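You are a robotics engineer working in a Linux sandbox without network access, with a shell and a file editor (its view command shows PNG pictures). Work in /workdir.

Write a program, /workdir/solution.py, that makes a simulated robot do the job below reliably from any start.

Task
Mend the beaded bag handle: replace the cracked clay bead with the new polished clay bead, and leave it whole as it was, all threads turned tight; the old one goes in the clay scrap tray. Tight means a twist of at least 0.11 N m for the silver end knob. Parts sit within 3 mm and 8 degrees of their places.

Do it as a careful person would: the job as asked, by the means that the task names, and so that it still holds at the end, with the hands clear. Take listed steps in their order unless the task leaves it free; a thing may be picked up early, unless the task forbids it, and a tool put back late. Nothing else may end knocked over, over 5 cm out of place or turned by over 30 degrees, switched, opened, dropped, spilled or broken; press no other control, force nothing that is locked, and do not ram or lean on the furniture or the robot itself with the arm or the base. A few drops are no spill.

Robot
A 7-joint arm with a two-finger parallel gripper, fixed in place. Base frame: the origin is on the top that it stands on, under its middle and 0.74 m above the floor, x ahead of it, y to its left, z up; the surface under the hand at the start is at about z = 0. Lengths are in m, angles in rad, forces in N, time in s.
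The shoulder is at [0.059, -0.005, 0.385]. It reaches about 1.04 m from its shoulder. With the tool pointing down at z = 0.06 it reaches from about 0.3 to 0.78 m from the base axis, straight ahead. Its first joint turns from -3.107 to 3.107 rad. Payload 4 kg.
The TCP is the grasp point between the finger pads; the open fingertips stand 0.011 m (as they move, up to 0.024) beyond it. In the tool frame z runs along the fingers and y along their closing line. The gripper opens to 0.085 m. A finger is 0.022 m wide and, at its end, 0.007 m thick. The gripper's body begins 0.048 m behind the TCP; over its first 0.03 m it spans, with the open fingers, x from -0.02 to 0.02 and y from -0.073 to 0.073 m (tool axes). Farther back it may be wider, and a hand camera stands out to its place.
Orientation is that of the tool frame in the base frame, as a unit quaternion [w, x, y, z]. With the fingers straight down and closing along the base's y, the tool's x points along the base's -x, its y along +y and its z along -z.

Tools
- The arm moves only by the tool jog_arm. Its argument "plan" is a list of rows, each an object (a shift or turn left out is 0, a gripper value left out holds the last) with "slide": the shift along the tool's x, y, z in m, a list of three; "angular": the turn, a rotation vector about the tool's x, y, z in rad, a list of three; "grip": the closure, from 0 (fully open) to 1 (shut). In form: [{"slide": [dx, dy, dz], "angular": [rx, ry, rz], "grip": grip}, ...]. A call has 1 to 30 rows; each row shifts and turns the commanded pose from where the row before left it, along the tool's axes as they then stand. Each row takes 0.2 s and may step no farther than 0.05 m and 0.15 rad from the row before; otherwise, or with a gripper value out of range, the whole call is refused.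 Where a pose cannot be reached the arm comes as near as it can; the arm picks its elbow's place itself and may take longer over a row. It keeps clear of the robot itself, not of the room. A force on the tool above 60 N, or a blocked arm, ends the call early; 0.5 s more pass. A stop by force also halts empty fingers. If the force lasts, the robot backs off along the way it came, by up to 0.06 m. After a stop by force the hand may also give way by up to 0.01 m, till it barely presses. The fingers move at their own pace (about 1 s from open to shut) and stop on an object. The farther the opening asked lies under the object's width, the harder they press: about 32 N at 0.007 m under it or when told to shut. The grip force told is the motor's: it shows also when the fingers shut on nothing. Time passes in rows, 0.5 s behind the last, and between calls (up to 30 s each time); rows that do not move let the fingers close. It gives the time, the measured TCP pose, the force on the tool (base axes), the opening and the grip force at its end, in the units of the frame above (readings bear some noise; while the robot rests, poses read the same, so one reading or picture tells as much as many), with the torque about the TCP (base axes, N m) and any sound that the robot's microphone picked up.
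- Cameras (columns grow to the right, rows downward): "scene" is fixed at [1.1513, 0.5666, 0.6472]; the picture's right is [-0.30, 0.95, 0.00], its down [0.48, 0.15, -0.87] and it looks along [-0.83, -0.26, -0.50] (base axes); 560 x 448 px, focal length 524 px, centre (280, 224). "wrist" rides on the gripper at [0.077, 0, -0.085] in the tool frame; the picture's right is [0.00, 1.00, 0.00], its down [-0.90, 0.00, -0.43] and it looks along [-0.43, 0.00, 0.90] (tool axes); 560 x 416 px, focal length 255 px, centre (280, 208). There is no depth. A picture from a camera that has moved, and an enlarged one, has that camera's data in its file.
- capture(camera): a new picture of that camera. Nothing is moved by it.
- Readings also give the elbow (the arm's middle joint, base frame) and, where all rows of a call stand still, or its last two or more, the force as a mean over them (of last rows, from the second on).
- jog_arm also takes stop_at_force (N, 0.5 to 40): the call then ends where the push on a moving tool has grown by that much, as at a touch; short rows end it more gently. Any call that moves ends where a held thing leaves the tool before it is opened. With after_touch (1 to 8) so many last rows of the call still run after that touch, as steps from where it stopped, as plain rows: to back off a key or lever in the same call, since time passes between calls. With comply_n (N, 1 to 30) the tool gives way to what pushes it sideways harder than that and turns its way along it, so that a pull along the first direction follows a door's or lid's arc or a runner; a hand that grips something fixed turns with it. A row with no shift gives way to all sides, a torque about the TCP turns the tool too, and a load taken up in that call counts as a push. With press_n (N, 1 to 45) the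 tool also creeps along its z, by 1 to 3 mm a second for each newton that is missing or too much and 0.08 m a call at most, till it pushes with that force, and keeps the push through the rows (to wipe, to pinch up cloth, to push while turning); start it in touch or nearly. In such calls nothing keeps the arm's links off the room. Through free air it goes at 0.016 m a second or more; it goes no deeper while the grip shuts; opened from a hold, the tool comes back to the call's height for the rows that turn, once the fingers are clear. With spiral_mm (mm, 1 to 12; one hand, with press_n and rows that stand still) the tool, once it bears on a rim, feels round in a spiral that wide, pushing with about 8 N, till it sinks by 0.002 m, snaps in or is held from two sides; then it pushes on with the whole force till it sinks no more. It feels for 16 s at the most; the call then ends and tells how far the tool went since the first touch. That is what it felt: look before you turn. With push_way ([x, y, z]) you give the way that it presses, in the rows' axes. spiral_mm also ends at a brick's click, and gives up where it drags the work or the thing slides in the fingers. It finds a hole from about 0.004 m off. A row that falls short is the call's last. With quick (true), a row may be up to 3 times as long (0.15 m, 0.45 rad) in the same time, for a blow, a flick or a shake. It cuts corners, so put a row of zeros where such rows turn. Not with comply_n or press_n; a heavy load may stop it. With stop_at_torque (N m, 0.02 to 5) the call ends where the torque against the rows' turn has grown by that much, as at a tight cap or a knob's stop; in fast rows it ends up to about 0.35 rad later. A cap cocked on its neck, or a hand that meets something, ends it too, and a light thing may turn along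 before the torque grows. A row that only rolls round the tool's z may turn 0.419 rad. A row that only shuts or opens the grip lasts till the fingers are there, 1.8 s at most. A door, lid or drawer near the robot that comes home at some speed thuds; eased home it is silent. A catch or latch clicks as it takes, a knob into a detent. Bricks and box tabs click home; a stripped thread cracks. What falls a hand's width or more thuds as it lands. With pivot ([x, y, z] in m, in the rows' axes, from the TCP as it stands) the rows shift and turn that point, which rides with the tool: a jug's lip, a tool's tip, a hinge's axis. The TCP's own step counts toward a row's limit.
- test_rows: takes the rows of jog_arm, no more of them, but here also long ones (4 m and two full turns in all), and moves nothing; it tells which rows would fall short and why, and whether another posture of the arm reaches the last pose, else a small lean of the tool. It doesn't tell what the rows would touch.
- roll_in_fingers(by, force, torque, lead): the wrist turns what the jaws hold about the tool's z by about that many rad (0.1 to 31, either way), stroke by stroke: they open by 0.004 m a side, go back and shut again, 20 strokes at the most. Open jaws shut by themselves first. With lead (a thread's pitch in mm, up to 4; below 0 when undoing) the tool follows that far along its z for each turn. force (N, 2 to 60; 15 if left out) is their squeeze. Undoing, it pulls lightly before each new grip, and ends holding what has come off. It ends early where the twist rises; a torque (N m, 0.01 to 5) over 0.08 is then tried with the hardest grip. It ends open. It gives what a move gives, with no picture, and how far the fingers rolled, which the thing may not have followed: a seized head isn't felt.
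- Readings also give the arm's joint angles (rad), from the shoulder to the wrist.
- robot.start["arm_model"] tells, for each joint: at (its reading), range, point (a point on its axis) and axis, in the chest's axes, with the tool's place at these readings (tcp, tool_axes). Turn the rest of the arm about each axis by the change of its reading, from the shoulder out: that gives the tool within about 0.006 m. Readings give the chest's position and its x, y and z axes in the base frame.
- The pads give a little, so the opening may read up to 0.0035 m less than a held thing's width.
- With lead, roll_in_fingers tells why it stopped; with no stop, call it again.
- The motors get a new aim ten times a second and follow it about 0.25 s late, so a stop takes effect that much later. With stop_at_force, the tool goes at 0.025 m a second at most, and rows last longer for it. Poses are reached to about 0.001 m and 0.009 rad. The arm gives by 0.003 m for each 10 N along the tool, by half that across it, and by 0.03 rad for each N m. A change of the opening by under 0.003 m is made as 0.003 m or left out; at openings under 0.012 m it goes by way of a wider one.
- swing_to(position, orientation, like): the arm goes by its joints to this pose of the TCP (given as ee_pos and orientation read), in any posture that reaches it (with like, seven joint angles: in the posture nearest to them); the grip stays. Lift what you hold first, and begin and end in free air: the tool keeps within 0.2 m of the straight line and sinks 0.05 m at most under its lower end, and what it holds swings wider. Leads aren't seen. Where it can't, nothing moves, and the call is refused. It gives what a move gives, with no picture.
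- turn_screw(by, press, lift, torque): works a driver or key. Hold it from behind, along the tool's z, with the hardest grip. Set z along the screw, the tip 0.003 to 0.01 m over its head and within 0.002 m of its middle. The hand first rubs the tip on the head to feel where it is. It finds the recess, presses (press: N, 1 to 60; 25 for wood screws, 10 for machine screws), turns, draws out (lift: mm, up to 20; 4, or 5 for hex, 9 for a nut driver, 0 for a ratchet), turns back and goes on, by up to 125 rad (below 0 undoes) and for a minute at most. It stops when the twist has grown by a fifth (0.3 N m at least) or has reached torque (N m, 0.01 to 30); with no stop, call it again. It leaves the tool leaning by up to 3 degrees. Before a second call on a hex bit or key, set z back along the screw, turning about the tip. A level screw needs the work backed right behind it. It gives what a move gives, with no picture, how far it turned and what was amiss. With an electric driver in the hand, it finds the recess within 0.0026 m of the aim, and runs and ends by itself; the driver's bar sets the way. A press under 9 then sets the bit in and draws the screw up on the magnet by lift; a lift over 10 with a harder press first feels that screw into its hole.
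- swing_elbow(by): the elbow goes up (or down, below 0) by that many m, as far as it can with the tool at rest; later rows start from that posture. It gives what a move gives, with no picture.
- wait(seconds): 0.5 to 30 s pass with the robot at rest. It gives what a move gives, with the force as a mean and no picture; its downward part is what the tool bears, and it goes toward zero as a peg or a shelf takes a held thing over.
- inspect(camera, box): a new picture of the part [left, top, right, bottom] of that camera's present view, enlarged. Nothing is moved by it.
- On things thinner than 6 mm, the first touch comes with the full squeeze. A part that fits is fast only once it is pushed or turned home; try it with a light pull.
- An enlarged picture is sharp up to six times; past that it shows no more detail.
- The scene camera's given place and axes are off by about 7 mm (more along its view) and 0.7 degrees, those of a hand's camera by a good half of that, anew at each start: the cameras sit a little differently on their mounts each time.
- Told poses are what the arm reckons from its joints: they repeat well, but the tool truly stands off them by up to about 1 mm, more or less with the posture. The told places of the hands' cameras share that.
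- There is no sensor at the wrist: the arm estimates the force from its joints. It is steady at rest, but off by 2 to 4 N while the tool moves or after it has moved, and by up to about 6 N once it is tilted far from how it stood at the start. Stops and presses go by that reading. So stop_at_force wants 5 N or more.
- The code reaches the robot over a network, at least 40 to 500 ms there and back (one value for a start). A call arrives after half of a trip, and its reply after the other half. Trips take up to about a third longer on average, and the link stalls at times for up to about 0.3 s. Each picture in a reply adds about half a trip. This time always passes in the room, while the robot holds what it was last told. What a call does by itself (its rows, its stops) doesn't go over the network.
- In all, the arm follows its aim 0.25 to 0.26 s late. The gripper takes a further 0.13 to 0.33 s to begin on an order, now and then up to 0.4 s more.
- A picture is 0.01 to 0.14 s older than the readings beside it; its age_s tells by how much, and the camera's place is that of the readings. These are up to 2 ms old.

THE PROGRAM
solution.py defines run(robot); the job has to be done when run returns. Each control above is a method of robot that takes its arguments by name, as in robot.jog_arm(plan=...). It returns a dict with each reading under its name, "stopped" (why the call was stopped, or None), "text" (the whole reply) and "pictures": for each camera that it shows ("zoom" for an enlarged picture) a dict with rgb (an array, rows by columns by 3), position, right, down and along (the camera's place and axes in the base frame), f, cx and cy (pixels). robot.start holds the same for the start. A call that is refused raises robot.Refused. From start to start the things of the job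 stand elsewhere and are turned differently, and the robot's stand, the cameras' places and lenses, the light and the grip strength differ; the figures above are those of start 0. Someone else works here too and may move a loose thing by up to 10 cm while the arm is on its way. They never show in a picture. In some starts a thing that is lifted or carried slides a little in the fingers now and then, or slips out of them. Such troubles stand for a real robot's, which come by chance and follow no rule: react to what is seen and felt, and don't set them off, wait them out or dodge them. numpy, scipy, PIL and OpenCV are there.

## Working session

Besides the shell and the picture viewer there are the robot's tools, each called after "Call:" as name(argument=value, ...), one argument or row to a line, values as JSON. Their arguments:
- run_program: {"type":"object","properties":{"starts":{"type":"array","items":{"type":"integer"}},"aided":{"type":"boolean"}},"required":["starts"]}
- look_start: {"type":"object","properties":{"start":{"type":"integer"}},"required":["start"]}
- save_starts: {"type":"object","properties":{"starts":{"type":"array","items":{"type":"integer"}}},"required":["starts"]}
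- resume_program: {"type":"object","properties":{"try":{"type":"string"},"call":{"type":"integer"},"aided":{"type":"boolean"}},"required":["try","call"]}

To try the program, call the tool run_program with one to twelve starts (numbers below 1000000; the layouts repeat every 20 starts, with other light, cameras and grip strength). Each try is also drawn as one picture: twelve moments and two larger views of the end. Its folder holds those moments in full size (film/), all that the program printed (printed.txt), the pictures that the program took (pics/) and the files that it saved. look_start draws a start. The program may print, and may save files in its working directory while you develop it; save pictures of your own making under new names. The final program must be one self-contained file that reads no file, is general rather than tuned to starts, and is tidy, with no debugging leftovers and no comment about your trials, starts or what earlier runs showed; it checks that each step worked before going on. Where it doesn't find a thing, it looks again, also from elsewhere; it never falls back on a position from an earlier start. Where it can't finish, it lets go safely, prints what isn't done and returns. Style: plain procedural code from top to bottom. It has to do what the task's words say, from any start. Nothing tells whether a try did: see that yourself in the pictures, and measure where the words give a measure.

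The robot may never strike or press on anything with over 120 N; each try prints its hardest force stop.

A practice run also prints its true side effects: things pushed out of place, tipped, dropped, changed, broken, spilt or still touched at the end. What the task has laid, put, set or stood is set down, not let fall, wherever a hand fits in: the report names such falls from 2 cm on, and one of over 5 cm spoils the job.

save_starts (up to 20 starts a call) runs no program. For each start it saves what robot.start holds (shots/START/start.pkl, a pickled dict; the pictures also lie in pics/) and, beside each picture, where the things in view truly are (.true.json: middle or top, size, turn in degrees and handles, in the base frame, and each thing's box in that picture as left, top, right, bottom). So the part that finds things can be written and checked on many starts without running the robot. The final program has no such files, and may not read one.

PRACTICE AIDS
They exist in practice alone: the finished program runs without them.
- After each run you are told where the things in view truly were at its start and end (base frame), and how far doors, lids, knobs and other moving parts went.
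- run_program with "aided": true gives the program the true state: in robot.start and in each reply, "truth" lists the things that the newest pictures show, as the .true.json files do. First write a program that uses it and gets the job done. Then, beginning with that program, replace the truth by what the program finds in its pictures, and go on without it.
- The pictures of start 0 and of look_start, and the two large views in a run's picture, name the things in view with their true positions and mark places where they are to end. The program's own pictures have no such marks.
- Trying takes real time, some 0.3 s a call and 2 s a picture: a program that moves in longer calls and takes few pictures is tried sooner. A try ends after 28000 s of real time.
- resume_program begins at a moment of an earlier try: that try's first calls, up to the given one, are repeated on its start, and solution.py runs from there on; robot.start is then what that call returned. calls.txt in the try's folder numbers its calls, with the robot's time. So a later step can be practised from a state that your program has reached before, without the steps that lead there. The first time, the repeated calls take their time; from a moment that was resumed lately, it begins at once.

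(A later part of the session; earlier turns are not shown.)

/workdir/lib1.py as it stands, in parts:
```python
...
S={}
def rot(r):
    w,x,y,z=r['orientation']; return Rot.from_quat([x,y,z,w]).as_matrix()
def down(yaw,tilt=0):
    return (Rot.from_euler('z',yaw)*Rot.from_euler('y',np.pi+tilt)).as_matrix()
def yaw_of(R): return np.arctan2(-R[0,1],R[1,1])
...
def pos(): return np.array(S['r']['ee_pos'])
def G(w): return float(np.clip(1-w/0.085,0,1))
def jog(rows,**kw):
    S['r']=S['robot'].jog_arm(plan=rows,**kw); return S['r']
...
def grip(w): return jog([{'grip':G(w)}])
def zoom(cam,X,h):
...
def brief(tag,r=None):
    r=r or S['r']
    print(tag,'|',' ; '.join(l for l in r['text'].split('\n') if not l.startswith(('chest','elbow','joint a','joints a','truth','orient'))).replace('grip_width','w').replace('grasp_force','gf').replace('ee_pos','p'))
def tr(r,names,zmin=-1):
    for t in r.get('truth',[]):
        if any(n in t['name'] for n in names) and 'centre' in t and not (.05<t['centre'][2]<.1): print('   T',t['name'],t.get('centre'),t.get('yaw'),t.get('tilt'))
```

```bash
cd /workdir
cat lib1.py > solution.py; cat >> solution.py <<'E'
def azim(P): return np.arctan2(P[1],P[0]-.06)
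def fly(P,rel,w=None,step=.045,**kw):
    P=np.array(P,float); p0=pos(); R0=rot(S['r']); j7=S['r']['joint angles'][6]
    y0=yaw_of(R0); ref=azim(p0)+np.pi+j7; y0=ref+(y0-ref+np.pi)%(2*np.pi)-np.pi
    y1=azim(P)+np.pi+rel
    n=int(max(1,np.ceil(np.linalg.norm(P-p0)/step),np.ceil(abs(y1-y0)/.13)))
    rows=[];Rc=R0
    for i in range(1,n+1):
        Rn=down(y0+(y1-y0)*i/n)
        row={'slide':(Rc.T@(P-p0)/n).tolist(),'angular':Rot.from_matrix(Rc.T@Rn).as_rotvec().tolist()}
        if w is not None:row['grip']=G(w)
        rows.append(row);Rc=Rn
    for i in range(0,n,30): r=jog(rows[i:i+30],**kw)
    if r['stopped']: brief('STOP')
    return r
def run(robot):
    S['robot']=robot; S['r']=robot.start; Z=np.array([0,0,1.])
    def find(r,n):
        for t in r['truth']:
            if n in t['name']: return t
    A=np.array(find(robot.start,'knob')['centre'])*[1,1,0]
    s=np.sign(S['r']['joint angles'][6])
    B=None
    for rel in (1.57*s,-1.57*s):
        fly(A+Z*.42,rel); c=robot.capture(camera='wrist'); t=find(c,'polished')
        if t: B=t; print('B',t['centre'],t['tilt'])
    print(S['r']['joint angles'])
    for rel,side in ((-1.9,.05),(-.6,0),(.6,-.05),(1.9,0)):
        rel*=s; R=down(azim(A)+np.pi+rel)
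        fly(A+Z*.24+R@[-.015,side,0],rel); zoom('wrist',A+Z*.14,75)
    P=np.array(B['centre'])
    for rel in (.8*s,-.8*s):
        fly(P*[1,1,0]+Z*.24,rel); t=find(zoom('wrist',P,46),'polished')
        if t: P=np.array(t['centre']); print('B',t['centre'],t['tilt'])
    print(S['r']['joint angles'])
    if np.linalg.norm((P-A)[:2])<.08: return
    rel=(np.arctan2(*(A-P)[1::-1])-azim(P))%(2*np.pi)-np.pi
    if abs(rel)>2.2: rel-=np.sign(rel)*np.pi
    if abs(rel)<1 and np.linalg.norm((P-A)[:2])<.13 and (A-P)@P>0: rel=1.8
    fly(P*[1,1,0]+Z*.24,rel,w=.05); fly(P+Z*.07,rel,stop_at_force=None) if 0 else fly(P+Z*.08,rel)
    t=find(zoom('wrist',P,60),'polished'); print('B',t and t['centre'])
    if t is None or np.linalg.norm(np.array(t['centre'])-P)>.004: return
    fly(P+Z*.023,rel,step=.01); grip(.024)
    for k,Q in enumerate([P*[1,1,0]+Z*.25,A+Z*.25,P*[1,1,0]+Z*.25,P+Z*.05,P*[1,1,0]+Z*.25,A+Z*.25,P*[1,1,0]+Z*.25]):
        r=fly(Q,rel); t=find(zoom('wrist',pos()-Z*.02,60),'polished')
        print(k,r['t'],r['grip_width'],t and (np.round(rot(r).T@(t['centre']-pos())*1000,1),t['tilt'],t['yaw']))
        if r['grip_width']<.028: robot.wait(seconds=3); tr(robot.capture(camera='scene'),['polished']); return
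    fly(P+Z*.04,rel); fly(P+Z*.02,rel,step=.003,stop_at_force=6); grip(.05); fly(P+Z*.1,rel)
E
```

```text
(no output)
```

Call:
run_program(
  starts=[0,2,3,5,8,9],
  aided=true,
)

```text
start 0: the program ran to its end; ended at 58 s after 39 calls; force stops 0; side effects: none; picture: runs/010_start0/film.png
truly, at the start (base frame, m): amber bead middle [0.393, 0.315, 0.064], turned 45.0 degrees; turquoise bead middle [0.393, 0.315, 0.082], turned 45.0 degrees; silver spacer bead middle [0.393, 0.315, 0.097], turned 45.0 degrees; polished clay bead middle [0.182, 0.397, 0.013], turned -14.0 degrees; silver spacer bead middle [0.393, 0.315, 0.134], turned 45.0 degrees; turquoise bead middle [0.393, 0.315, 0.15], turned 45.0 degrees; amber bead middle [0.393, 0.315, 0.168], turned 45.0 degrees; silver end knob middle [0.393, 0.315, 0.187], turned 45.0 degrees; cracked clay bead middle [0.393, 0.315, 0.116], turned 45.0 degrees; handle scrap top [0.562, 0.484, 0.005], turned 45.0 degrees
truly, at the end (base frame, m): 
B [0.182, 0.397, 0.013] 180
B [0.182, 0.397, 0.013] 180
[0.778, 0.358, 0.04, 1.37, -0.021, 1.414, -1.552]
B [0.182, 0.397, 0.013] 180
B [0.182, 0.397, 0.013] 180
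[1.059, 0.48, -0.29, 1.852, 0.171, 0.838, -0.963]
B [0.182, 0.397, 0.013]
0 37.1 0.0314 (array([ 0.6,  0.2, 23.5]), 180, -14.0)
1 39.3 0.0314 (array([ 0.8,  0.4, 23.7]), 180, -44.0)
2 41.5 0.0314 (array([ 0.8, -0.3, 23.2]), 180, -14.0)
3 43.7 0.0314 (array([ 0.7,  0.4, 23.1]), 179, -14.0)
4 45.9 0.0314 (array([ 0.2,  0.5, 23.2]), 180, -14.0)
5 48.5 0.0314 (array([ 0.2,  0.2, 23.1]), 180, -43.0)
6 50.8 0.0314 (array([ 0.7,  0.2, 23.4]), 180, -14.0)
STOP | t: 55.2 ; p: [0.1818, 0.3966, 0.0361] ; force: [0.5, -0.4, 0.4] ; moment: [0.04, 0.16, 0.04] ; w: 0.0314 ; gf: 28.2 ; stopped in row 7: the force on the tool changed by as much as was asked; the commanded pose now lies on the row's line, as far along as the tool got

start 2: the program ran to its end; ended at 60 s after 39 calls; force stops 0; side effects: none; picture: runs/010_start2/film.png
truly, at the start (base frame, m): amber bead middle [0.205, 0.55, 0.064], turned 90.0 degrees; turquoise bead middle [0.205, 0.55, 0.082], turned 90.0 degrees; silver spacer bead middle [0.205, 0.55, 0.097], turned 90.0 degrees; polished clay bead middle [0.321, 0.455, 0.013], turned -102.0 degrees; silver spacer bead middle [0.205, 0.55, 0.134], turned 90.0 degrees; turquoise bead middle [0.205, 0.55, 0.15], turned 90.0 degrees; amber bead middle [0.205, 0.55, 0.168], turned 90.0 degrees; silver end knob middle [0.205, 0.55, 0.187], turned 90.0 degrees; cracked clay bead middle [0.205, 0.55, 0.116], turned 90.0 degrees; handle scrap top [0.205, 0.79, 0.005], turned 90.0 degrees
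truly, at the end (base frame, m): amber bead middle [0.205, 0.55, 0.064], turned 90.0 degrees; turquoise bead middle [0.205, 0.55, 0.082], turned 90.0 degrees; silver spacer bead middle [0.205, 0.55, 0.097], turned 90.0 degrees; polished clay bead middle [0.321, 0.454, 0.013], turned -102.0 degrees; silver spacer bead middle [0.205, 0.55, 0.134], turned 90.0 degrees; turquoise bead middle [0.205, 0.55, 0.15], turned 90.0 degrees; amber bead middle [0.205, 0.55, 0.168], turned 90.0 degrees; silver end knob middle [0.205, 0.55, 0.187], turned 90.0 degrees; cracked clay bead middle [0.205, 0.55, 0.116], turned 90.0 degrees; handle scrap top [0.205, 0.79, 0.005], turned 90.0 degrees; bead board middle [0.2, 0.34, 0.011], turned 90.0 degrees; clay scrap tray middle [0.205, 0.79, 0.013], turned 90.0 degrees
B [0.321, 0.455, 0.013] 0
B [0.321, 0.455, 0.013] 0
[1.635, 0.714, 0.806, 0.913, -0.503, 1.676, -1.283]
B [0.321, 0.455, 0.013] 0
B [0.321, 0.455, 0.013] 0
[1.412, 0.723, 0.63, 1.485, -0.454, 1.087, -0.433]
B [0.321, 0.455, 0.013]
0 38.9 0.0314 (array([ 0.2, -0.3, 23.7]), 0, -102.0)
1 41.5 0.0314 (array([ 0. , -0.4, 23.5]), 0, -87.0)
2 43.5 0.0314 (array([ 0.5,  0.5, 24. ]), 0, -102.0)
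3 45.7 0.0314 (array([ 0.8, -0.3, 22.9]), 0, -102.0)
4 48.5 0.0314 (array([ 0.3,  0.1, 24. ]), 0, -102.0)
5 51.1 0.0314 (array([ 0.6,  0.1, 23. ]), 0, -87.0)
6 53.0 0.0314 (array([ 0.9,  0.1, 23.6]), 0, -102.0)
STOP | t: 57.5 ; p: [0.3206, 0.4545, 0.0364] ; force: [-0.4, -0.7, 1.5] ; moment: [0.0, -0.15, 0.11] ; w: 0.0314 ; gf: 19.5 ; stopped in row 7: the force on the tool changed by as much as was asked; the commanded pose now lies on the row's line, as far along as the tool got

start 3: the program ran to its end; ended at 52 s after 39 calls; force stops 0; side effects: none; picture: runs/010_start3/film.png
truly, at the start (base frame, m): amber bead middle [0.251, 0.527, 0.064], turned 45.0 degrees; turquoise bead middle [0.251, 0.527, 0.082], turned 45.0 degrees; polished clay bead middle [0.349, 0.517, 0.013], turned 33.0 degrees; silver spacer bead middle [0.251, 0.527, 0.134], turned 45.0 degrees; turquoise bead middle [0.251, 0.527, 0.15], turned 45.0 degrees; amber bead middle [0.251, 0.527, 0.168], turned 45.0 degrees; silver end knob middle [0.251, 0.527, 0.187], turned 45.0 degrees; cracked clay bead middle [0.251, 0.527, 0.116], turned 45.0 degrees; handle scrap top [0.421, 0.696, 0.005], turned 45.0 degrees; bead board middle [0.099, 0.382, 0.011], turned 45.0 degrees
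truly, at the end (base frame, m): amber bead middle [0.251, 0.527, 0.064], turned 45.0 degrees; turquoise bead middle [0.251, 0.527, 0.082], turned 45.0 degrees; silver spacer bead middle [0.251, 0.527, 0.097], turned 45.0 degrees; polished clay bead middle [0.35, 0.516, 0.013], turned 33.0 degrees; turquoise bead middle [0.251, 0.527, 0.15], turned 45.0 degrees; amber bead middle [0.251, 0.527, 0.168], turned 45.0 degrees; silver end knob middle [0.251, 0.527, 0.187], turned 45.0 degrees; handle scrap top [0.421, 0.696, 0.005], turned 45.0 degrees; clay scrap tray middle [0.421, 0.696, 0.013], turned 45.0 degrees; bead board middle [0.099, 0.382, 0.011], turned 45.0 degrees; leaflet middle [0.128, 0.814, 0.133], turned 53.0 degrees
B [0.349, 0.517, 0.013] 0
B [0.349, 0.517, 0.013] 0
[1.508, 0.658, 0.644, 0.96, -0.375, 1.616, -1.342]
B [0.349, 0.517, 0.013] 0
B [0.349, 0.517, 0.013] 0
[1.258, 0.826, 0.407, 1.185, -0.316, 1.19, -0.595]
B [0.349, 0.517, 0.013]
0 35.4 0.0304 (array([ 0.5,  0.5, 23.6]), 1, 33.0)
1 36.8 0.0304 (array([ 0.7,  0.6, 23. ]), 0, 42.0)
2 38.2 0.0304 (array([ 0.7,  0.4, 23.6]), 0, 33.0)
3 40.1 0.0304 (array([ 0.5,  0.7, 23.8]), 1, 33.0)
4 41.9 0.0304 (array([ 0.4,  0.1, 23.5]), 0, 33.0)
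5 43.3 0.0304 (array([ 0.2, -0.4, 22.6]), 1, 42.0)
6 44.7 0.0304 (array([ 0.5,  0.4, 23.6]), 0, 33.0)
STOP | t: 49.7 ; p: [0.3497, 0.5163, 0.036] ; force: [-1.2, -2.2, 0.9] ; moment: [0.17, -0.28, 0.17] ; w: 0.0304 ; gf: 22.9 ; stopped in row 7: the force on the tool changed by as much as was asked; the commanded pose now lies on the row's line, as far along as the tool got

start 5: the program ran to its end; ended at 69 s after 39 calls; force stops 0; side effects: none; picture: runs/010_start5/film.png
truly, at the start (base frame, m): amber bead middle [0.155, 0.55, 0.064], turned 90.0 degrees; turquoise bead middle [0.155, 0.55, 0.082], turned 90.0 degrees; silver spacer bead middle [0.155, 0.55, 0.097], turned 90.0 degrees; polished clay bead middle [0.279, 0.44, 0.013], turned 13.0 degrees; silver spacer bead middle [0.155, 0.55, 0.134], turned 90.0 degrees; turquoise bead middle [0.155, 0.55, 0.15], turned 90.0 degrees; amber bead middle [0.155, 0.55, 0.168], turned 90.0 degrees; silver end knob middle [0.155, 0.55, 0.187], turned 90.0 degrees; cracked clay bead middle [0.155, 0.55, 0.116], turned 90.0 degrees; handle scrap top [0.155, 0.79, 0.005], turned 90.0 degrees
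truly, at the end (base frame, m): amber bead middle [0.155, 0.55, 0.064], turned 90.0 degrees; turquoise bead middle [0.155, 0.55, 0.082], turned 90.0 degrees; silver spacer bead middle [0.155, 0.55, 0.097], turned 90.0 degrees; polished clay bead middle [0.279, 0.439, 0.013], turned 13.0 degrees; silver spacer bead middle [0.155, 0.55, 0.134], turned 90.0 degrees; turquoise bead middle [0.155, 0.55, 0.15], turned 90.0 degrees; amber bead middle [0.155, 0.55, 0.168], turned 90.0 degrees; silver end knob middle [0.155, 0.55, 0.187], turned 90.0 degrees; cracked clay bead middle [0.155, 0.55, 0.116], turned 90.0 degrees; handle scrap top [0.155, 0.79, 0.005], turned 90.0 degrees; bead board middle [0.256, 0.31, 0.011], turned 65.0 degrees; clay scrap tray middle [0.155, 0.79, 0.013], turned 90.0 degrees; leaflet middle [-0.093, 0.672, 0.133], turned 100.0 degrees
B [0.279, 0.44, 0.013] 0
B [0.279, 0.44, 0.013] 0
[1.672, 0.646, 0.614, 0.97, -0.358, 1.609, -1.347]
B [0.279, 0.44, 0.013] 0
B [0.279, 0.44, 0.013] 0
[1.398, 0.623, 0.463, 1.607, -0.318, 0.99, -0.524]
B [0.279, 0.44, 0.013]
0 41.8 0.0315 (array([ 0.8,  0.2, 24.4]), 0, 13.0)
1 44.9 0.0315 (array([ 0.7,  0.4, 23.8]), 0, 29.0)
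2 47.2 0.0315 (array([ 0.1, -0.3, 23.3]), 0, 13.0)
3 50.5 0.0315 (array([ 0.8,  1.1, 23.3]), 0, 13.0)
4 53.8 0.0315 (array([ 0.6, -0. , 23.4]), 0, 13.0)
5 57.1 0.0315 (array([ 0.7,  0.5, 23.4]), 0, 29.0)
6 60.2 0.0315 (array([ 0.6, -0.3, 23.5]), 0, 13.0)
STOP | t: 66.0 ; p: [0.2791, 0.4396, 0.0368] ; force: [1.2, 0.0, 1.0] ; moment: [-0.02, 0.29, 0.05] ; w: 0.0315 ; gf: 41.0 ; stopped in row 7: the force on the tool changed by as much as was asked; the commanded pose now lies on the row's line, as far along as the tool got

start 8: the program ran to its end; ended at 40 s after 25 calls; force stops 0; side effects: none; picture: runs/010_start8/film.png
truly, at the start (base frame, m): amber bead middle [0.322, 0.456, 0.064], turned 45.0 degrees; turquoise bead middle [0.322, 0.456, 0.082], turned 45.0 degrees; polished clay bead middle [0.294, 0.292, 0.025], turned 166.0 degrees; silver spacer bead middle [0.322, 0.456, 0.134], turned 45.0 degrees; turquoise bead middle [0.322, 0.456, 0.15], turned 45.0 degrees; amber bead middle [0.322, 0.456, 0.168], turned 45.0 degrees; silver end knob middle [0.322, 0.456, 0.187], turned 45.0 degrees; cracked clay bead middle [0.322, 0.456, 0.116], turned 45.0 degrees; handle scrap top [0.491, 0.626, 0.005], turned 45.0 degrees
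truly, at the end (base frame, m): amber bead middle [0.322, 0.456, 0.064], turned 45.0 degrees; turquoise bead middle [0.322, 0.456, 0.082], turned 45.0 degrees; polished clay bead middle [0.293, 0.292, 0.025], turned 164.0 degrees; silver spacer bead middle [0.322, 0.456, 0.134], turned 45.0 degrees; turquoise bead middle [0.322, 0.456, 0.15], turned 45.0 degrees; amber bead middle [0.322, 0.456, 0.168], turned 45.0 degrees; silver end knob middle [0.322, 0.456, 0.187], turned 45.0 degrees; cracked clay bead middle [0.322, 0.456, 0.116], turned 45.0 degrees; handle scrap top [0.491, 0.626, 0.005], turned 45.0 degrees; bead board middle [0.259, 0.221, 0.011], turned 28.0 degrees; clay scrap tray middle [0.491, 0.626, 0.013], turned 45.0 degrees; leaflet middle [0.235, 0.71, 0.133], turned 61.0 degrees
B [0.294, 0.292, 0.025] 0
B [0.294, 0.292, 0.025] 0
[1.463, 0.599, 0.822, 1.127, -0.428, 1.576, -1.264]
B [0.294, 0.292, 0.025] 0
B [0.294, 0.292, 0.025] 0
[1.332, 0.417, 0.585, 2.005, -0.307, 0.81, -0.478]
B [0.294, 0.292, 0.025]
STOP | t: 36.2 ; p: [0.2939, 0.2906, 0.2055] ; force: [-1.1, -0.4, -0.9] ; moment: [0.16, -0.01, 0.04] ; w: 0.0237 ; gf: 0.1 ; stopped in row 4: the held thing left the tool; the commanded pose is now the measured one
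0 36.2 0.0237 (array([  0.5,  -0.3, 180.5]), 0, 164.0)
   T polished clay bead [0.293, 0.292, 0.025] 164.0 0

start 9: the program ran to its end; ended at 63 s after 39 calls; force stops 0; side effects: none; picture: runs/010_start9/film.png
truly, at the start (base frame, m): amber bead middle [0.322, 0.385, 0.064], turned 45.0 degrees; turquoise bead middle [0.322, 0.385, 0.082], turned 45.0 degrees; polished clay bead middle [0.087, 0.318, 0.025], turned 44.0 degrees; silver spacer bead middle [0.322, 0.385, 0.134], turned 45.0 degrees; turquoise bead middle [0.322, 0.385, 0.15], turned 45.0 degrees; amber bead middle [0.322, 0.385, 0.168], turned 45.0 degrees; silver end knob middle [0.322, 0.385, 0.187], turned 45.0 degrees; cracked clay bead middle [0.322, 0.385, 0.116], turned 45.0 degrees; handle scrap top [0.492, 0.555, 0.005], turned 45.0 degrees
truly, at the end (base frame, m): amber bead middle [0.322, 0.385, 0.064], turned 45.0 degrees; turquoise bead middle [0.322, 0.385, 0.082], turned 45.0 degrees; polished clay bead middle [0.088, 0.317, 0.025], turned 52.0 degrees; silver spacer bead middle [0.322, 0.385, 0.134], turned 45.0 degrees; turquoise bead middle [0.322, 0.385, 0.15], turned 45.0 degrees; amber bead middle [0.322, 0.385, 0.168], turned 45.0 degrees; silver end knob middle [0.322, 0.385, 0.187], turned 45.0 degrees; cracked clay bead middle [0.322, 0.385, 0.116], turned 45.0 degrees; handle scrap top [0.492, 0.555, 0.005], turned 45.0 degrees; bead board middle [0.133, 0.239, 0.011], turned 80.0 degrees; leaflet middle [0.247, 0.626, 0.133], turned 50.0 degrees; thread spool middle [-0.257, 0.455, 0.023], turned 165.0 degrees; thread spool middle [-0.308, 0.421, 0.023], turned 125.0 degrees; thread spool middle [-0.341, 0.37, 0.023], turned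 85.0 degrees
B [0.087, 0.318, 0.025] 0
B [0.087, 0.318, 0.025] 0
[1.035, 0.372, 0.113, 1.349, -0.054, 1.419, -1.517]
B [0.087, 0.318, 0.025] 0
B [0.087, 0.318, 0.025] 0
[1.222, 0.3, -0.325, 2.155, 0.147, 0.705, -0.956]
B [0.087, 0.318, 0.025]
0 40.3 0.0313 (array([-0.5,  1.2, 21.9]), 2, 45.0)
1 42.6 0.0313 (array([ 0.7,  0.5, 21.9]), 2, 15.0)
2 45.1 0.0313 (array([-1. , -0.1, 21.6]), 2, 45.0)
3 47.0 0.0303 (array([-0.4,  0.4, 22.6]), 1, 49.0)
4 49.1 0.0303 (array([-0.4,  0.2, 22.4]), 2, 49.0)
5 52.2 0.0296 (array([-0.3,  0.4, 26.6]), 3, 22.0)
6 55.3 0.0296 (array([-0.3,  0.2, 27.4]), 3, 51.0)
STOP | t: 60.4 ; p: [0.0873, 0.317, 0.0524] ; force: [0.7, -0.2, 2.1] ; moment: [0.1, 0.08, 0.12] ; w: 0.0296 ; gf: 19.9 ; stopped in row 7: the force on the tool changed by as much as was asked; the commanded pose now lies on the row's line, as far along as the tool got
```

```bash
cd /workdir; python3 - <<'E'
s=open('solution.py').read()
i=s.index('def run(robot)')
s=s[:i].replace("    if r['stopped']: brief('STOP')\n","    if r['stopped'] and 'force on' not in r['stopped']: print('STOP',r['t'],r['ee_pos'],r['stopped'][:50])\n")+'''
def run(robot):
    S['robot']=robot; S['r']=robot.start; Z=np.array([0,0,1.])
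    def find(r,n):
        for t in r['truth']:
            if n in t['name']: return t
    A=np.array(find(robot.start,'knob')['centre'])*[1,1,0]
    s=np.sign(S['r']['joint angles'][6])
    P=None
    def seen(r,tag):
        nonlocal P
        t=find(r,'polished')
        if t:
            if P is not None and np.linalg.norm(P-t['centre'])>.004: print('MOVED',tag,r.get('t'),P,t['centre'],t['tilt'])
            P=np.array(t['centre'])
        return t
    seen(robot.start,'start')
    for rel in (1.57*s,-1.57*s):
        fly(A+Z*.42,rel); seen(robot.capture(camera='wrist'),'survey')
    for rel,side in ((-1.9,.05),(-.6,0),(.6,-.05),(1.9,0)):
        rel*=s; R=down(azim(A)+np.pi+rel)
        fly(A+Z*.24+R@[-.015,side,0],rel); zoom('wrist',A+Z*.14,75)
    for rel in (.8*s,-.8*s):
        fly(P*[1,1,0]+Z*.24,rel); seen(zoom('wrist',P,46),'look')
    for cyc in range(3):
        if np.linalg.norm((P-A)[:2])<.07: return
        rel=(np.arctan2(*(A-P)[1::-1])-azim(P))%(2*np.pi)-np.pi
        if abs(rel)>2.6: rel=np.sign(rel)*2.6
        fly(P*[1,1,0]+Z*.24,rel,w=.05); fly(P+Z*.08,rel); P0=P.copy()
        seen(zoom('wrist',P,60),'near')
        if np.linalg.norm(P0-P)>.004: fly(P0*[1,1,0]+Z*.24,rel); continue
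        fly(P+Z*.016,rel,step=.01); grip(.024); log=[]
        for k,Q in enumerate([P*[1,1,0]+Z*.25,A+Z*.25,P*[1,1,0]+Z*.25]):
            r=fly(Q,rel); t=find(zoom('wrist',pos()-Z*.02,60),'polished')
            log.append(t and (np.round(rot(r).T@(t['centre']-pos())*1000).astype(int).tolist(),t['tilt']))
            if r['grip_width']<.028: robot.wait(seconds=3); seen(robot.capture(camera='scene'),'drop'); break
        else:
            fly(P+Z*.04,rel); fly(P+Z*.012,rel,step=.003,stop_at_force=6); grip(.05); fly(P+Z*.1,rel); fly(P*[1,1,0]+Z*.24,rel)
        if any(l is None or abs(l[0][2]-16)>1 for l in log): print(cyc,log)
'''
open('solution.py','w').write(s); open('collect.py','w').write(s)
E
```

```text
(no output)
```

Call:
run_program(
  starts=[1,4,6,7,10,11,12,14,16,19,28,29],
  aided=true,
)

```text
start 1: the program ran to its end; ended at 26 s after 16 calls; force stops 0; side effects: none; picture: runs/011_start1/film.png
truly, at the start (base frame, m): amber bead middle [0.5, -0.155, 0.064], turned 0.0 degrees; turquoise bead middle [0.5, -0.155, 0.082], turned 0.0 degrees; silver spacer bead middle [0.5, -0.155, 0.097], turned 0.0 degrees; polished clay bead middle [0.538, -0.154, 0.025], turned 170.0 degrees; silver spacer bead middle [0.5, -0.155, 0.134], turned 0.0 degrees; turquoise bead middle [0.5, -0.155, 0.15], turned 0.0 degrees; amber bead middle [0.5, -0.155, 0.168], turned 0.0 degrees; silver end knob middle [0.5, -0.155, 0.187], turned 0.0 degrees; cracked clay bead middle [0.5, -0.155, 0.116], turned 0.0 degrees; handle scrap top [0.74, -0.155, 0.005], turned 0.0 degrees; leaflet middle [0.614, 0.094, 0.133], turned 6.0 degrees
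truly, at the end (base frame, m): amber bead middle [0.5, -0.155, 0.064], turned 0.0 degrees; turquoise bead middle [0.5, -0.155, 0.082], turned 0.0 degrees; silver spacer bead middle [0.5, -0.155, 0.097], turned 0.0 degrees; polished clay bead middle [0.538, -0.154, 0.025], turned 170.0 degrees; silver spacer bead middle [0.5, -0.155, 0.134], turned 0.0 degrees; turquoise bead middle [0.5, -0.155, 0.15], turned 0.0 degrees; amber bead middle [0.5, -0.155, 0.168], turned 0.0 degrees; silver end knob middle [0.5, -0.155, 0.187], turned 0.0 degrees; cracked clay bead middle [0.5, -0.155, 0.116], turned 0.0 degrees; handle scrap top [0.74, -0.155, 0.005], turned 0.0 degrees; leaflet middle [0.614, 0.094, 0.133], turned 6.0 degrees; clay scrap tray middle [0.74, -0.155, 0.013], turned 0.0 degrees; bead board middle [0.29, -0.15, 0.011], turned 0.0 degrees

start 4: the program ran to its end; ended at 90 s after 57 calls; force stops 0; side effects: none; picture: runs/011_start4/film.png
truly, at the start (base frame, m): amber bead middle [0.5, 0.145, 0.064], turned 0.0 degrees; turquoise bead middle [0.5, 0.145, 0.082], turned 0.0 degrees; silver spacer bead middle [0.5, 0.145, 0.097], turned 0.0 degrees; polished clay bead middle [0.445, 0.196, 0.013], turned -117.0 degrees; silver spacer bead middle [0.5, 0.145, 0.134], turned 0.0 degrees; turquoise bead middle [0.5, 0.145, 0.15], turned 0.0 degrees; amber bead middle [0.5, 0.145, 0.168], turned 0.0 degrees; silver end knob middle [0.5, 0.145, 0.187], turned 0.0 degrees; cracked clay bead middle [0.5, 0.145, 0.116], turned 0.0 degrees; handle scrap top [0.74, 0.145, 0.005], turned 0.0 degrees
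truly, at the end (base frame, m): amber bead middle [0.5, 0.145, 0.064], turned 0.0 degrees; turquoise bead middle [0.5, 0.145, 0.082], turned 0.0 degrees; silver spacer bead middle [0.5, 0.145, 0.097], turned 0.0 degrees; polished clay bead middle [0.503, 0.232, 0.013], turned -107.0 degrees; silver spacer bead middle [0.5, 0.145, 0.134], turned 0.0 degrees; turquoise bead middle [0.5, 0.145, 0.15], turned 0.0 degrees; amber bead middle [0.5, 0.145, 0.168], turned 0.0 degrees; silver end knob middle [0.5, 0.145, 0.187], turned 0.0 degrees; cracked clay bead middle [0.5, 0.145, 0.116], turned 0.0 degrees; handle scrap top [0.74, 0.145, 0.005], turned 0.0 degrees; bead board middle [0.29, 0.15, 0.011], turned 0.0 degrees; leaflet middle [0.746, 0.357, 0.133], turned -14.0 degrees; clay scrap tray middle [0.74, 0.145, 0.013], turned 0.0 degrees
MOVED drop None [0.444 0.196 0.013] [0.503, 0.232, 0.013] 0
2 [([-18, 66, 238], 0)]

start 6: the program ran to its end; ended at 95 s after 64 calls; force stops 0; side effects: none; picture: runs/011_start6/film.png
truly, at the start (base frame, m): amber bead middle [0.205, 0.45, 0.064], turned 90.0 degrees; turquoise bead middle [0.205, 0.45, 0.082], turned 90.0 degrees; polished clay bead middle [0.148, 0.51, 0.013], turned 117.0 degrees; silver spacer bead middle [0.205, 0.45, 0.134], turned 90.0 degrees; turquoise bead middle [0.205, 0.45, 0.15], turned 90.0 degrees; amber bead middle [0.205, 0.45, 0.168], turned 90.0 degrees; silver end knob middle [0.205, 0.45, 0.187], turned 90.0 degrees; cracked clay bead middle [0.205, 0.45, 0.116], turned 90.0 degrees; handle scrap top [0.205, 0.69, 0.005], turned 90.0 degrees
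truly, at the end (base frame, m): amber bead middle [0.205, 0.45, 0.064], turned 90.0 degrees; turquoise bead middle [0.205, 0.45, 0.082], turned 90.0 degrees; silver spacer bead middle [0.205, 0.45, 0.097], turned 90.0 degrees; polished clay bead middle [0.148, 0.512, 0.013], turned 119.0 degrees; silver spacer bead middle [0.205, 0.45, 0.134], turned 90.0 degrees; turquoise bead middle [0.205, 0.45, 0.15], turned 90.0 degrees; amber bead middle [0.205, 0.45, 0.168], turned 90.0 degrees; silver end knob middle [0.205, 0.45, 0.187], turned 90.0 degrees; cracked clay bead middle [0.205, 0.45, 0.116], turned 90.0 degrees; handle scrap top [0.205, 0.69, 0.005], turned 90.0 degrees; clay scrap tray middle [0.205, 0.69, 0.013], turned 90.0 degrees; leaflet middle [-0.044, 0.762, 0.133], turned 106.0 degrees; bead board middle [0.2, 0.24, 0.011], turned 90.0 degrees
2 [([0, 0, 18], 0), ([-1, 0, 18], 0), ([-1, 0, 17], 0)]

start 7: the program ran to its end; ended at 119 s after 64 calls; force stops 0; side effects: none; picture: runs/011_start7/film.png
truly, at the start (base frame, m): amber bead middle [0.205, 0.55, 0.064], turned 90.0 degrees; turquoise bead middle [0.205, 0.55, 0.082], turned 90.0 degrees; polished clay bead middle [0.192, 0.635, 0.013], turned 73.0 degrees; silver spacer bead middle [0.205, 0.55, 0.134], turned 90.0 degrees; turquoise bead middle [0.205, 0.55, 0.15], turned 90.0 degrees; amber bead middle [0.205, 0.55, 0.168], turned 90.0 degrees; silver end knob middle [0.205, 0.55, 0.187], turned 90.0 degrees; cracked clay bead middle [0.205, 0.55, 0.116], turned 90.0 degrees; handle scrap top [0.205, 0.79, 0.005], turned 90.0 degrees
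truly, at the end (base frame, m): amber bead middle [0.205, 0.55, 0.064], turned 90.0 degrees; turquoise bead middle [0.205, 0.55, 0.082], turned 90.0 degrees; silver spacer bead middle [0.205, 0.55, 0.097], turned 90.0 degrees; polished clay bead middle [0.193, 0.637, 0.013], turned 63.0 degrees; silver spacer bead middle [0.205, 0.55, 0.134], turned 90.0 degrees; turquoise bead middle [0.205, 0.55, 0.15], turned 90.0 degrees; amber bead middle [0.205, 0.55, 0.168], turned 90.0 degrees; silver end knob middle [0.205, 0.55, 0.187], turned 90.0 degrees; cracked clay bead middle [0.205, 0.55, 0.116], turned 90.0 degrees; handle scrap top [0.205, 0.79, 0.005], turned 90.0 degrees; clay scrap tray middle [0.205, 0.79, 0.013], turned 90.0 degrees; leaflet middle [-0.101, 0.726, 0.133], turned 104.0 degrees; bead board middle [0.2, 0.34, 0.011], turned 90.0 degrees

start 10: the program ran to its end; ended at 77 s after 57 calls; force stops 0; side effects: none; picture: runs/011_start10/film.png
truly, at the start (base frame, m): amber bead middle [0.205, 0.4, 0.064], turned 90.0 degrees; turquoise bead middle [0.205, 0.4, 0.082], turned 90.0 degrees; polished clay bead middle [0.178, 0.299, 0.025], turned 75.0 degrees; silver spacer bead middle [0.205, 0.4, 0.134], turned 90.0 degrees; turquoise bead middle [0.205, 0.4, 0.15], turned 90.0 degrees; amber bead middle [0.205, 0.4, 0.168], turned 90.0 degrees; silver end knob middle [0.205, 0.4, 0.187], turned 90.0 degrees; cracked clay bead middle [0.205, 0.4, 0.116], turned 90.0 degrees; handle scrap top [0.205, 0.64, 0.005], turned 90.0 degrees
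truly, at the end (base frame, m): amber bead middle [0.205, 0.4, 0.064], turned 90.0 degrees; turquoise bead middle [0.205, 0.4, 0.082], turned 90.0 degrees; silver spacer bead middle [0.205, 0.4, 0.097], turned 90.0 degrees; polished clay bead middle [0.3, 0.304, 0.015], turned 94.0 degrees; silver spacer bead middle [0.205, 0.4, 0.134], turned 90.0 degrees; turquoise bead middle [0.205, 0.4, 0.15], turned 90.0 degrees; amber bead middle [0.205, 0.4, 0.168], turned 90.0 degrees; silver end knob middle [0.205, 0.4, 0.187], turned 90.0 degrees; cracked clay bead middle [0.205, 0.4, 0.116], turned 90.0 degrees; handle scrap top [0.205, 0.64, 0.005], turned 90.0 degrees; bead board middle [0.149, 0.243, 0.011], turned 117.0 degrees; clay scrap tray middle [0.205, 0.64, 0.013], turned 90.0 degrees
STOP 53.8 [0.1781, 0.3, 0.2516] stopped in row 5: the held thing left the tool; th
MOVED drop None [0.178 0.3   0.025] [0.302, 0.305, 0.015] 90
1 [([20, -87, 234], 44)]

start 11: the program ran to its end; ended at 92 s after 64 calls; force stops 0; side effects: none; picture: runs/011_start11/film.png
truly, at the start (base frame, m): amber bead middle [0.499, 0.138, 0.064], turned 45.0 degrees; turquoise bead middle [0.499, 0.138, 0.082], turned 45.0 degrees; polished clay bead middle [0.446, 0.069, 0.015], turned -40.0 degrees; silver spacer bead middle [0.499, 0.138, 0.134], turned 45.0 degrees; turquoise bead middle [0.499, 0.138, 0.15], turned 45.0 degrees; amber bead middle [0.499, 0.138, 0.168], turned 45.0 degrees; silver end knob middle [0.499, 0.138, 0.187], turned 45.0 degrees; cracked clay bead middle [0.499, 0.138, 0.116], turned 45.0 degrees; handle scrap top [0.668, 0.308, 0.005], turned 45.0 degrees; leaflet middle [0.478, 0.487, 0.133], turned 50.0 degrees
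truly, at the end (base frame, m): amber bead middle [0.499, 0.138, 0.064], turned 45.0 degrees; turquoise bead middle [0.499, 0.138, 0.082], turned 45.0 degrees; silver spacer bead middle [0.499, 0.138, 0.097], turned 45.0 degrees; polished clay bead middle [0.446, 0.069, 0.015], turned -39.0 degrees; silver spacer bead middle [0.499, 0.138, 0.134], turned 45.0 degrees; turquoise bead middle [0.499, 0.138, 0.15], turned 45.0 degrees; amber bead middle [0.499, 0.138, 0.168], turned 45.0 degrees; silver end knob middle [0.499, 0.138, 0.187], turned 45.0 degrees; cracked clay bead middle [0.499, 0.138, 0.116], turned 45.0 degrees; handle scrap top [0.668, 0.308, 0.005], turned 45.0 degrees; bead board middle [0.346, -0.007, 0.011], turned 45.0 degrees; clay scrap tray middle [0.668, 0.308, 0.013], turned 45.0 degrees; leaflet middle [0.478, 0.487, 0.133], turned 50.0 degrees

start 12: the program ran to its end; ended at 106 s after 64 calls; force stops 0; side effects: none; picture: runs/011_start12/film.png
truly, at the start (base frame, m): amber bead middle [0.534, 0.173, 0.064], turned 45.0 degrees; turquoise bead middle [0.534, 0.173, 0.082], turned 45.0 degrees; polished clay bead middle [0.633, 0.198, 0.013], turned -130.0 degrees; silver spacer bead middle [0.534, 0.173, 0.134], turned 45.0 degrees; turquoise bead middle [0.534, 0.173, 0.15], turned 45.0 degrees; amber bead middle [0.534, 0.173, 0.168], turned 45.0 degrees; silver end knob middle [0.534, 0.173, 0.187], turned 45.0 degrees; cracked clay bead middle [0.534, 0.173, 0.116], turned 45.0 degrees; handle scrap top [0.704, 0.343, 0.005], turned 45.0 degrees; bead board middle [0.382, 0.028, 0.011], turned 45.0 degrees
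truly, at the end (base frame, m): amber bead middle [0.534, 0.173, 0.064], turned 45.0 degrees; turquoise bead middle [0.534, 0.173, 0.082], turned 45.0 degrees; silver spacer bead middle [0.534, 0.173, 0.097], turned 45.0 degrees; polished clay bead middle [0.635, 0.198, 0.013], turned -130.0 degrees; silver spacer bead middle [0.534, 0.173, 0.134], turned 45.0 degrees; turquoise bead middle [0.534, 0.173, 0.15], turned 45.0 degrees; amber bead middle [0.534, 0.173, 0.168], turned 45.0 degrees; silver end knob middle [0.534, 0.173, 0.187], turned 45.0 degrees; cracked clay bead middle [0.534, 0.173, 0.116], turned 45.0 degrees; handle scrap top [0.704, 0.343, 0.005], turned 45.0 degrees; clay scrap tray middle [0.704, 0.343, 0.013], turned 45.0 degrees; bead board middle [0.382, 0.028, 0.011], turned 45.0 degrees; leaflet middle [0.515, 0.564, 0.133], turned 32.0 degrees
0 [([0, 0, 18], 180), ([0, 0, 17], 180), ([0, 1, 17], 180)]

start 14: the program ran to its end; ended at 80 s after 64 calls; force stops 0; side effects: none; picture: runs/011_start14/film.png
truly, at the start (base frame, m): amber bead middle [0.205, -0.55, 0.064], turned 90.0 degrees; turquoise bead middle [0.205, -0.55, 0.082], turned 90.0 degrees; silver spacer bead middle [0.205, -0.55, 0.097], turned 90.0 degrees; polished clay bead middle [0.305, -0.599, 0.013], turned -139.0 degrees; silver spacer bead middle [0.205, -0.55, 0.134], turned 90.0 degrees; turquoise bead middle [0.205, -0.55, 0.15], turned 90.0 degrees; amber bead middle [0.205, -0.55, 0.168], turned 90.0 degrees; silver end knob middle [0.205, -0.55, 0.187], turned 90.0 degrees; cracked clay bead middle [0.205, -0.55, 0.116], turned 90.0 degrees; handle scrap top [0.205, -0.31, 0.005], turned 90.0 degrees
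truly, at the end (base frame, m): amber bead middle [0.205, -0.55, 0.064], turned 90.0 degrees; turquoise bead middle [0.205, -0.55, 0.082], turned 90.0 degrees; silver spacer bead middle [0.205, -0.55, 0.097], turned 90.0 degrees; polished clay bead middle [0.305, -0.601, 0.013], turned -136.0 degrees; silver spacer bead middle [0.205, -0.55, 0.134], turned 90.0 degrees; turquoise bead middle [0.205, -0.55, 0.15], turned 90.0 degrees; amber bead middle [0.205, -0.55, 0.168], turned 90.0 degrees; silver end knob middle [0.205, -0.55, 0.187], turned 90.0 degrees; cracked clay bead middle [0.205, -0.55, 0.116], turned 90.0 degrees; handle scrap top [0.205, -0.31, 0.005], turned 90.0 degrees; bead board middle [0.2, -0.76, 0.011], turned 90.0 degrees; clay scrap tray middle [0.205, -0.31, 0.013], turned 90.0 degrees; leaflet middle [-0.026, -0.445, 0.133], turned 78.0 degrees
2 [([2, 0, 14], 0), ([2, 1, 15], 0), ([2, 0, 14], 1)]

start 16: the program ran to its end; ended at 74 s after 52 calls; force stops 0; side effects: none; picture: runs/011_start16/film.png
truly, at the start (base frame, m): amber bead middle [0.105, 0.45, 0.064], turned 90.0 degrees; turquoise bead middle [0.105, 0.45, 0.082], turned 90.0 degrees; silver spacer bead middle [0.105, 0.45, 0.097], turned 90.0 degrees; polished clay bead middle [0.04, 0.306, 0.013], turned 74.0 degrees; silver spacer bead middle [0.105, 0.45, 0.134], turned 90.0 degrees; turquoise bead middle [0.105, 0.45, 0.15], turned 90.0 degrees; amber bead middle [0.105, 0.45, 0.168], turned 90.0 degrees; silver end knob middle [0.105, 0.45, 0.187], turned 90.0 degrees; cracked clay bead middle [0.105, 0.45, 0.116], turned 90.0 degrees; handle scrap top [0.105, 0.69, 0.005], turned 90.0 degrees
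truly, at the end (base frame, m): amber bead middle [0.105, 0.45, 0.064], turned 90.0 degrees; turquoise bead middle [0.105, 0.45, 0.082], turned 90.0 degrees; silver spacer bead middle [0.105, 0.45, 0.097], turned 90.0 degrees; polished clay bead middle [0.043, 0.311, 0.013], turned 59.0 degrees; silver spacer bead middle [0.105, 0.45, 0.134], turned 90.0 degrees; turquoise bead middle [0.105, 0.45, 0.15], turned 90.0 degrees; amber bead middle [0.105, 0.45, 0.168], turned 90.0 degrees; silver end knob middle [0.105, 0.45, 0.187], turned 90.0 degrees; cracked clay bead middle [0.105, 0.45, 0.116], turned 90.0 degrees; handle scrap top [0.105, 0.69, 0.005], turned 90.0 degrees; bead board middle [-0.03, 0.258, 0.011], turned 93.0 degrees
0 [([0, 0, 22], 2), ([1, -1, 22], 1), ([1, 0, 22], 1)]
1 [([-4, 1, 22], 1), ([-5, -1, 22], 1), ([-5, 0, 22], 1)]
MOVED near None [0.04  0.306 0.013] [0.043, 0.311, 0.013] 0

start 19: the program ran to its end; ended at 92 s after 58 calls; force stops 0; side effects: none; picture: runs/011_start19/film.png
truly, at the start (base frame, m): amber bead middle [0.209, -0.428, 0.064], turned -45.0 degrees; turquoise bead middle [0.209, -0.428, 0.082], turned -45.0 degrees; polished clay bead middle [0.136, -0.254, 0.025], turned 26.0 degrees; silver spacer bead middle [0.209, -0.428, 0.134], turned -45.0 degrees; turquoise bead middle [0.209, -0.428, 0.15], turned -45.0 degrees; amber bead middle [0.209, -0.428, 0.168], turned -45.0 degrees; silver end knob middle [0.209, -0.428, 0.187], turned -45.0 degrees; cracked clay bead middle [0.209, -0.428, 0.116], turned -45.0 degrees; handle scrap top [0.379, -0.597, 0.005], turned -45.0 degrees
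truly, at the end (base frame, m): amber bead middle [0.209, -0.428, 0.064], turned -45.0 degrees; turquoise bead middle [0.209, -0.428, 0.082], turned -45.0 degrees; silver spacer bead middle [0.209, -0.428, 0.097], turned -45.0 degrees; polished clay bead middle [0.198, -0.263, 0.025], turned 39.0 degrees; silver spacer bead middle [0.209, -0.428, 0.134], turned -45.0 degrees; turquoise bead middle [0.209, -0.428, 0.15], turned -45.0 degrees; amber bead middle [0.209, -0.428, 0.168], turned -45.0 degrees; silver end knob middle [0.209, -0.428, 0.187], turned -45.0 degrees; cracked clay bead middle [0.209, -0.428, 0.116], turned -45.0 degrees; handle scrap top [0.379, -0.597, 0.005], turned -45.0 degrees; bead board middle [0.143, -0.235, 0.011], turned -43.0 degrees; clay scrap tray middle [0.379, -0.597, 0.013], turned -45.0 degrees
MOVED drop None [ 0.138 -0.255  0.025] [0.198, -0.264, 0.025] 0
1 [([-51, 33, 226], 0)]
2 [([0, 0, 19], 1), ([1, 0, 20], 0), ([1, 0, 20], 0)]

start 28: the program ran to its end; ended at 85 s after 64 calls; force stops 0; side effects: none; picture: runs/011_start28/film.png
truly, at the start (base frame, m): amber bead middle [0.322, 0.456, 0.064], turned 45.0 degrees; turquoise bead middle [0.322, 0.456, 0.082], turned 45.0 degrees; silver spacer bead middle [0.322, 0.456, 0.097], turned 45.0 degrees; polished clay bead middle [0.294, 0.292, 0.025], turned 166.0 degrees; silver spacer bead middle [0.322, 0.456, 0.134], turned 45.0 degrees; turquoise bead middle [0.322, 0.456, 0.15], turned 45.0 degrees; amber bead middle [0.322, 0.456, 0.168], turned 45.0 degrees; silver end knob middle [0.322, 0.456, 0.187], turned 45.0 degrees; cracked clay bead middle [0.322, 0.456, 0.116], turned 45.0 degrees; handle scrap top [0.492, 0.626, 0.005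], turned 45.0 degrees
truly, at the end (base frame, m): amber bead middle [0.322, 0.456, 0.064], turned 45.0 degrees; turquoise bead middle [0.322, 0.456, 0.082], turned 45.0 degrees; silver spacer bead middle [0.322, 0.456, 0.097], turned 45.0 degrees; polished clay bead middle [0.293, 0.294, 0.025], turned 155.0 degrees; silver spacer bead middle [0.322, 0.456, 0.134], turned 45.0 degrees; turquoise bead middle [0.322, 0.456, 0.15], turned 45.0 degrees; amber bead middle [0.322, 0.456, 0.168], turned 45.0 degrees; silver end knob middle [0.322, 0.456, 0.187], turned 45.0 degrees; cracked clay bead middle [0.322, 0.456, 0.116], turned 45.0 degrees; handle scrap top [0.492, 0.626, 0.005], turned 45.0 degrees; bead board middle [0.255, 0.22, 0.011], turned 28.0 degrees; leaflet middle [0.235, 0.71, 0.133], turned 61.0 degrees
1 [([-1, 0, 18], 3), ([-1, 0, 17], 3), ([0, 0, 18], 2)]

start 29: the program ran to its end; ended at 112 s after 64 calls; force stops 0; side effects: none; picture: runs/011_start29/film.png
truly, at the start (base frame, m): amber bead middle [0.322, 0.385, 0.064], turned 45.0 degrees; turquoise bead middle [0.322, 0.385, 0.082], turned 45.0 degrees; silver spacer bead middle [0.322, 0.385, 0.097], turned 45.0 degrees; polished clay bead middle [0.087, 0.318, 0.025], turned 44.0 degrees; silver spacer bead middle [0.322, 0.385, 0.134], turned 45.0 degrees; turquoise bead middle [0.322, 0.385, 0.15], turned 45.0 degrees; amber bead middle [0.322, 0.385, 0.168], turned 45.0 degrees; silver end knob middle [0.322, 0.385, 0.187], turned 45.0 degrees; cracked clay bead middle [0.322, 0.385, 0.116], turned 45.0 degrees; handle scrap top [0.492, 0.555, 0.005], turned 45.0 degrees; leaflet middle [0.247, 0.626, 0.133], turned 50.0 degrees; bead board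 middle [0.133, 0.239, 0.011], turned 80.0 degrees
truly, at the end (base frame, m): amber bead middle [0.322, 0.385, 0.064], turned 45.0 degrees; turquoise bead middle [0.322, 0.385, 0.082], turned 45.0 degrees; silver spacer bead middle [0.322, 0.385, 0.097], turned 45.0 degrees; polished clay bead middle [0.064, 0.31, 0.015], turned 66.0 degrees; silver spacer bead middle [0.322, 0.385, 0.134], turned 45.0 degrees; turquoise bead middle [0.322, 0.385, 0.15], turned 45.0 degrees; amber bead middle [0.322, 0.385, 0.168], turned 45.0 degrees; silver end knob middle [0.322, 0.385, 0.187], turned 45.0 degrees; cracked clay bead middle [0.322, 0.385, 0.116], turned 45.0 degrees; handle scrap top [0.492, 0.555, 0.005], turned 45.0 degrees; bead board middle [0.133, 0.239, 0.011], turned 80.0 degrees; leaflet middle [0.247, 0.626, 0.133], turned 50.0 degrees
```

```bash
cd /workdir
cat > tmp/data.py <<'E'
import json,glob,numpy as np,cv2,re
from PIL import Image
def load(f):
    d=json.load(open(f[:-4]+'.json')); d={k:(np.array(v) if isinstance(v,list) else v) for k,v in d.items()}
    d['rgb']=np.array(Image.open(f).convert('RGB')); d['file']=f; return d
def truth(s):
    T={}
    for cam in ['scene','wrist']:
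        for t in json.load(open(f'/workdir/shots/{s%20}/pics/000_{cam}.true.json'))['things']: T[t['name']]=t
    return T
def runs(pat='01[01]'):
    for r in sorted(glob.glob(f'/workdir/runs/{pat}_start*')):
        yield int(r.split('start')[-1]),sorted(glob.glob(r+'/pics/*.png'))
def sheet(ims,cols,w=400,h=300,out='/workdir/tmp/a.png'):
    rows=(len(ims)+cols-1)//cols; M=Image.new('RGB',(w*cols,h*rows))
    for j,im in enumerate(ims):
        im=Image.fromarray(im); s=min(w/im.width,h/im.height); im=im.resize((int(im.width*s),int(im.height*s)),Image.LANCZOS); M.paste(im,((j%cols)*w,(j//cols)*h))
    M.save(out)
E
cd tmp; python3 - <<'E'
from data import *
ims=[]
for s,fs in runs():
    if s in (1,10,11): ims+= [load(fs[i])['rgb'] for i in (2,4,5,8,9)]
sheet(ims,5)
E
```

```text
(no output)
```

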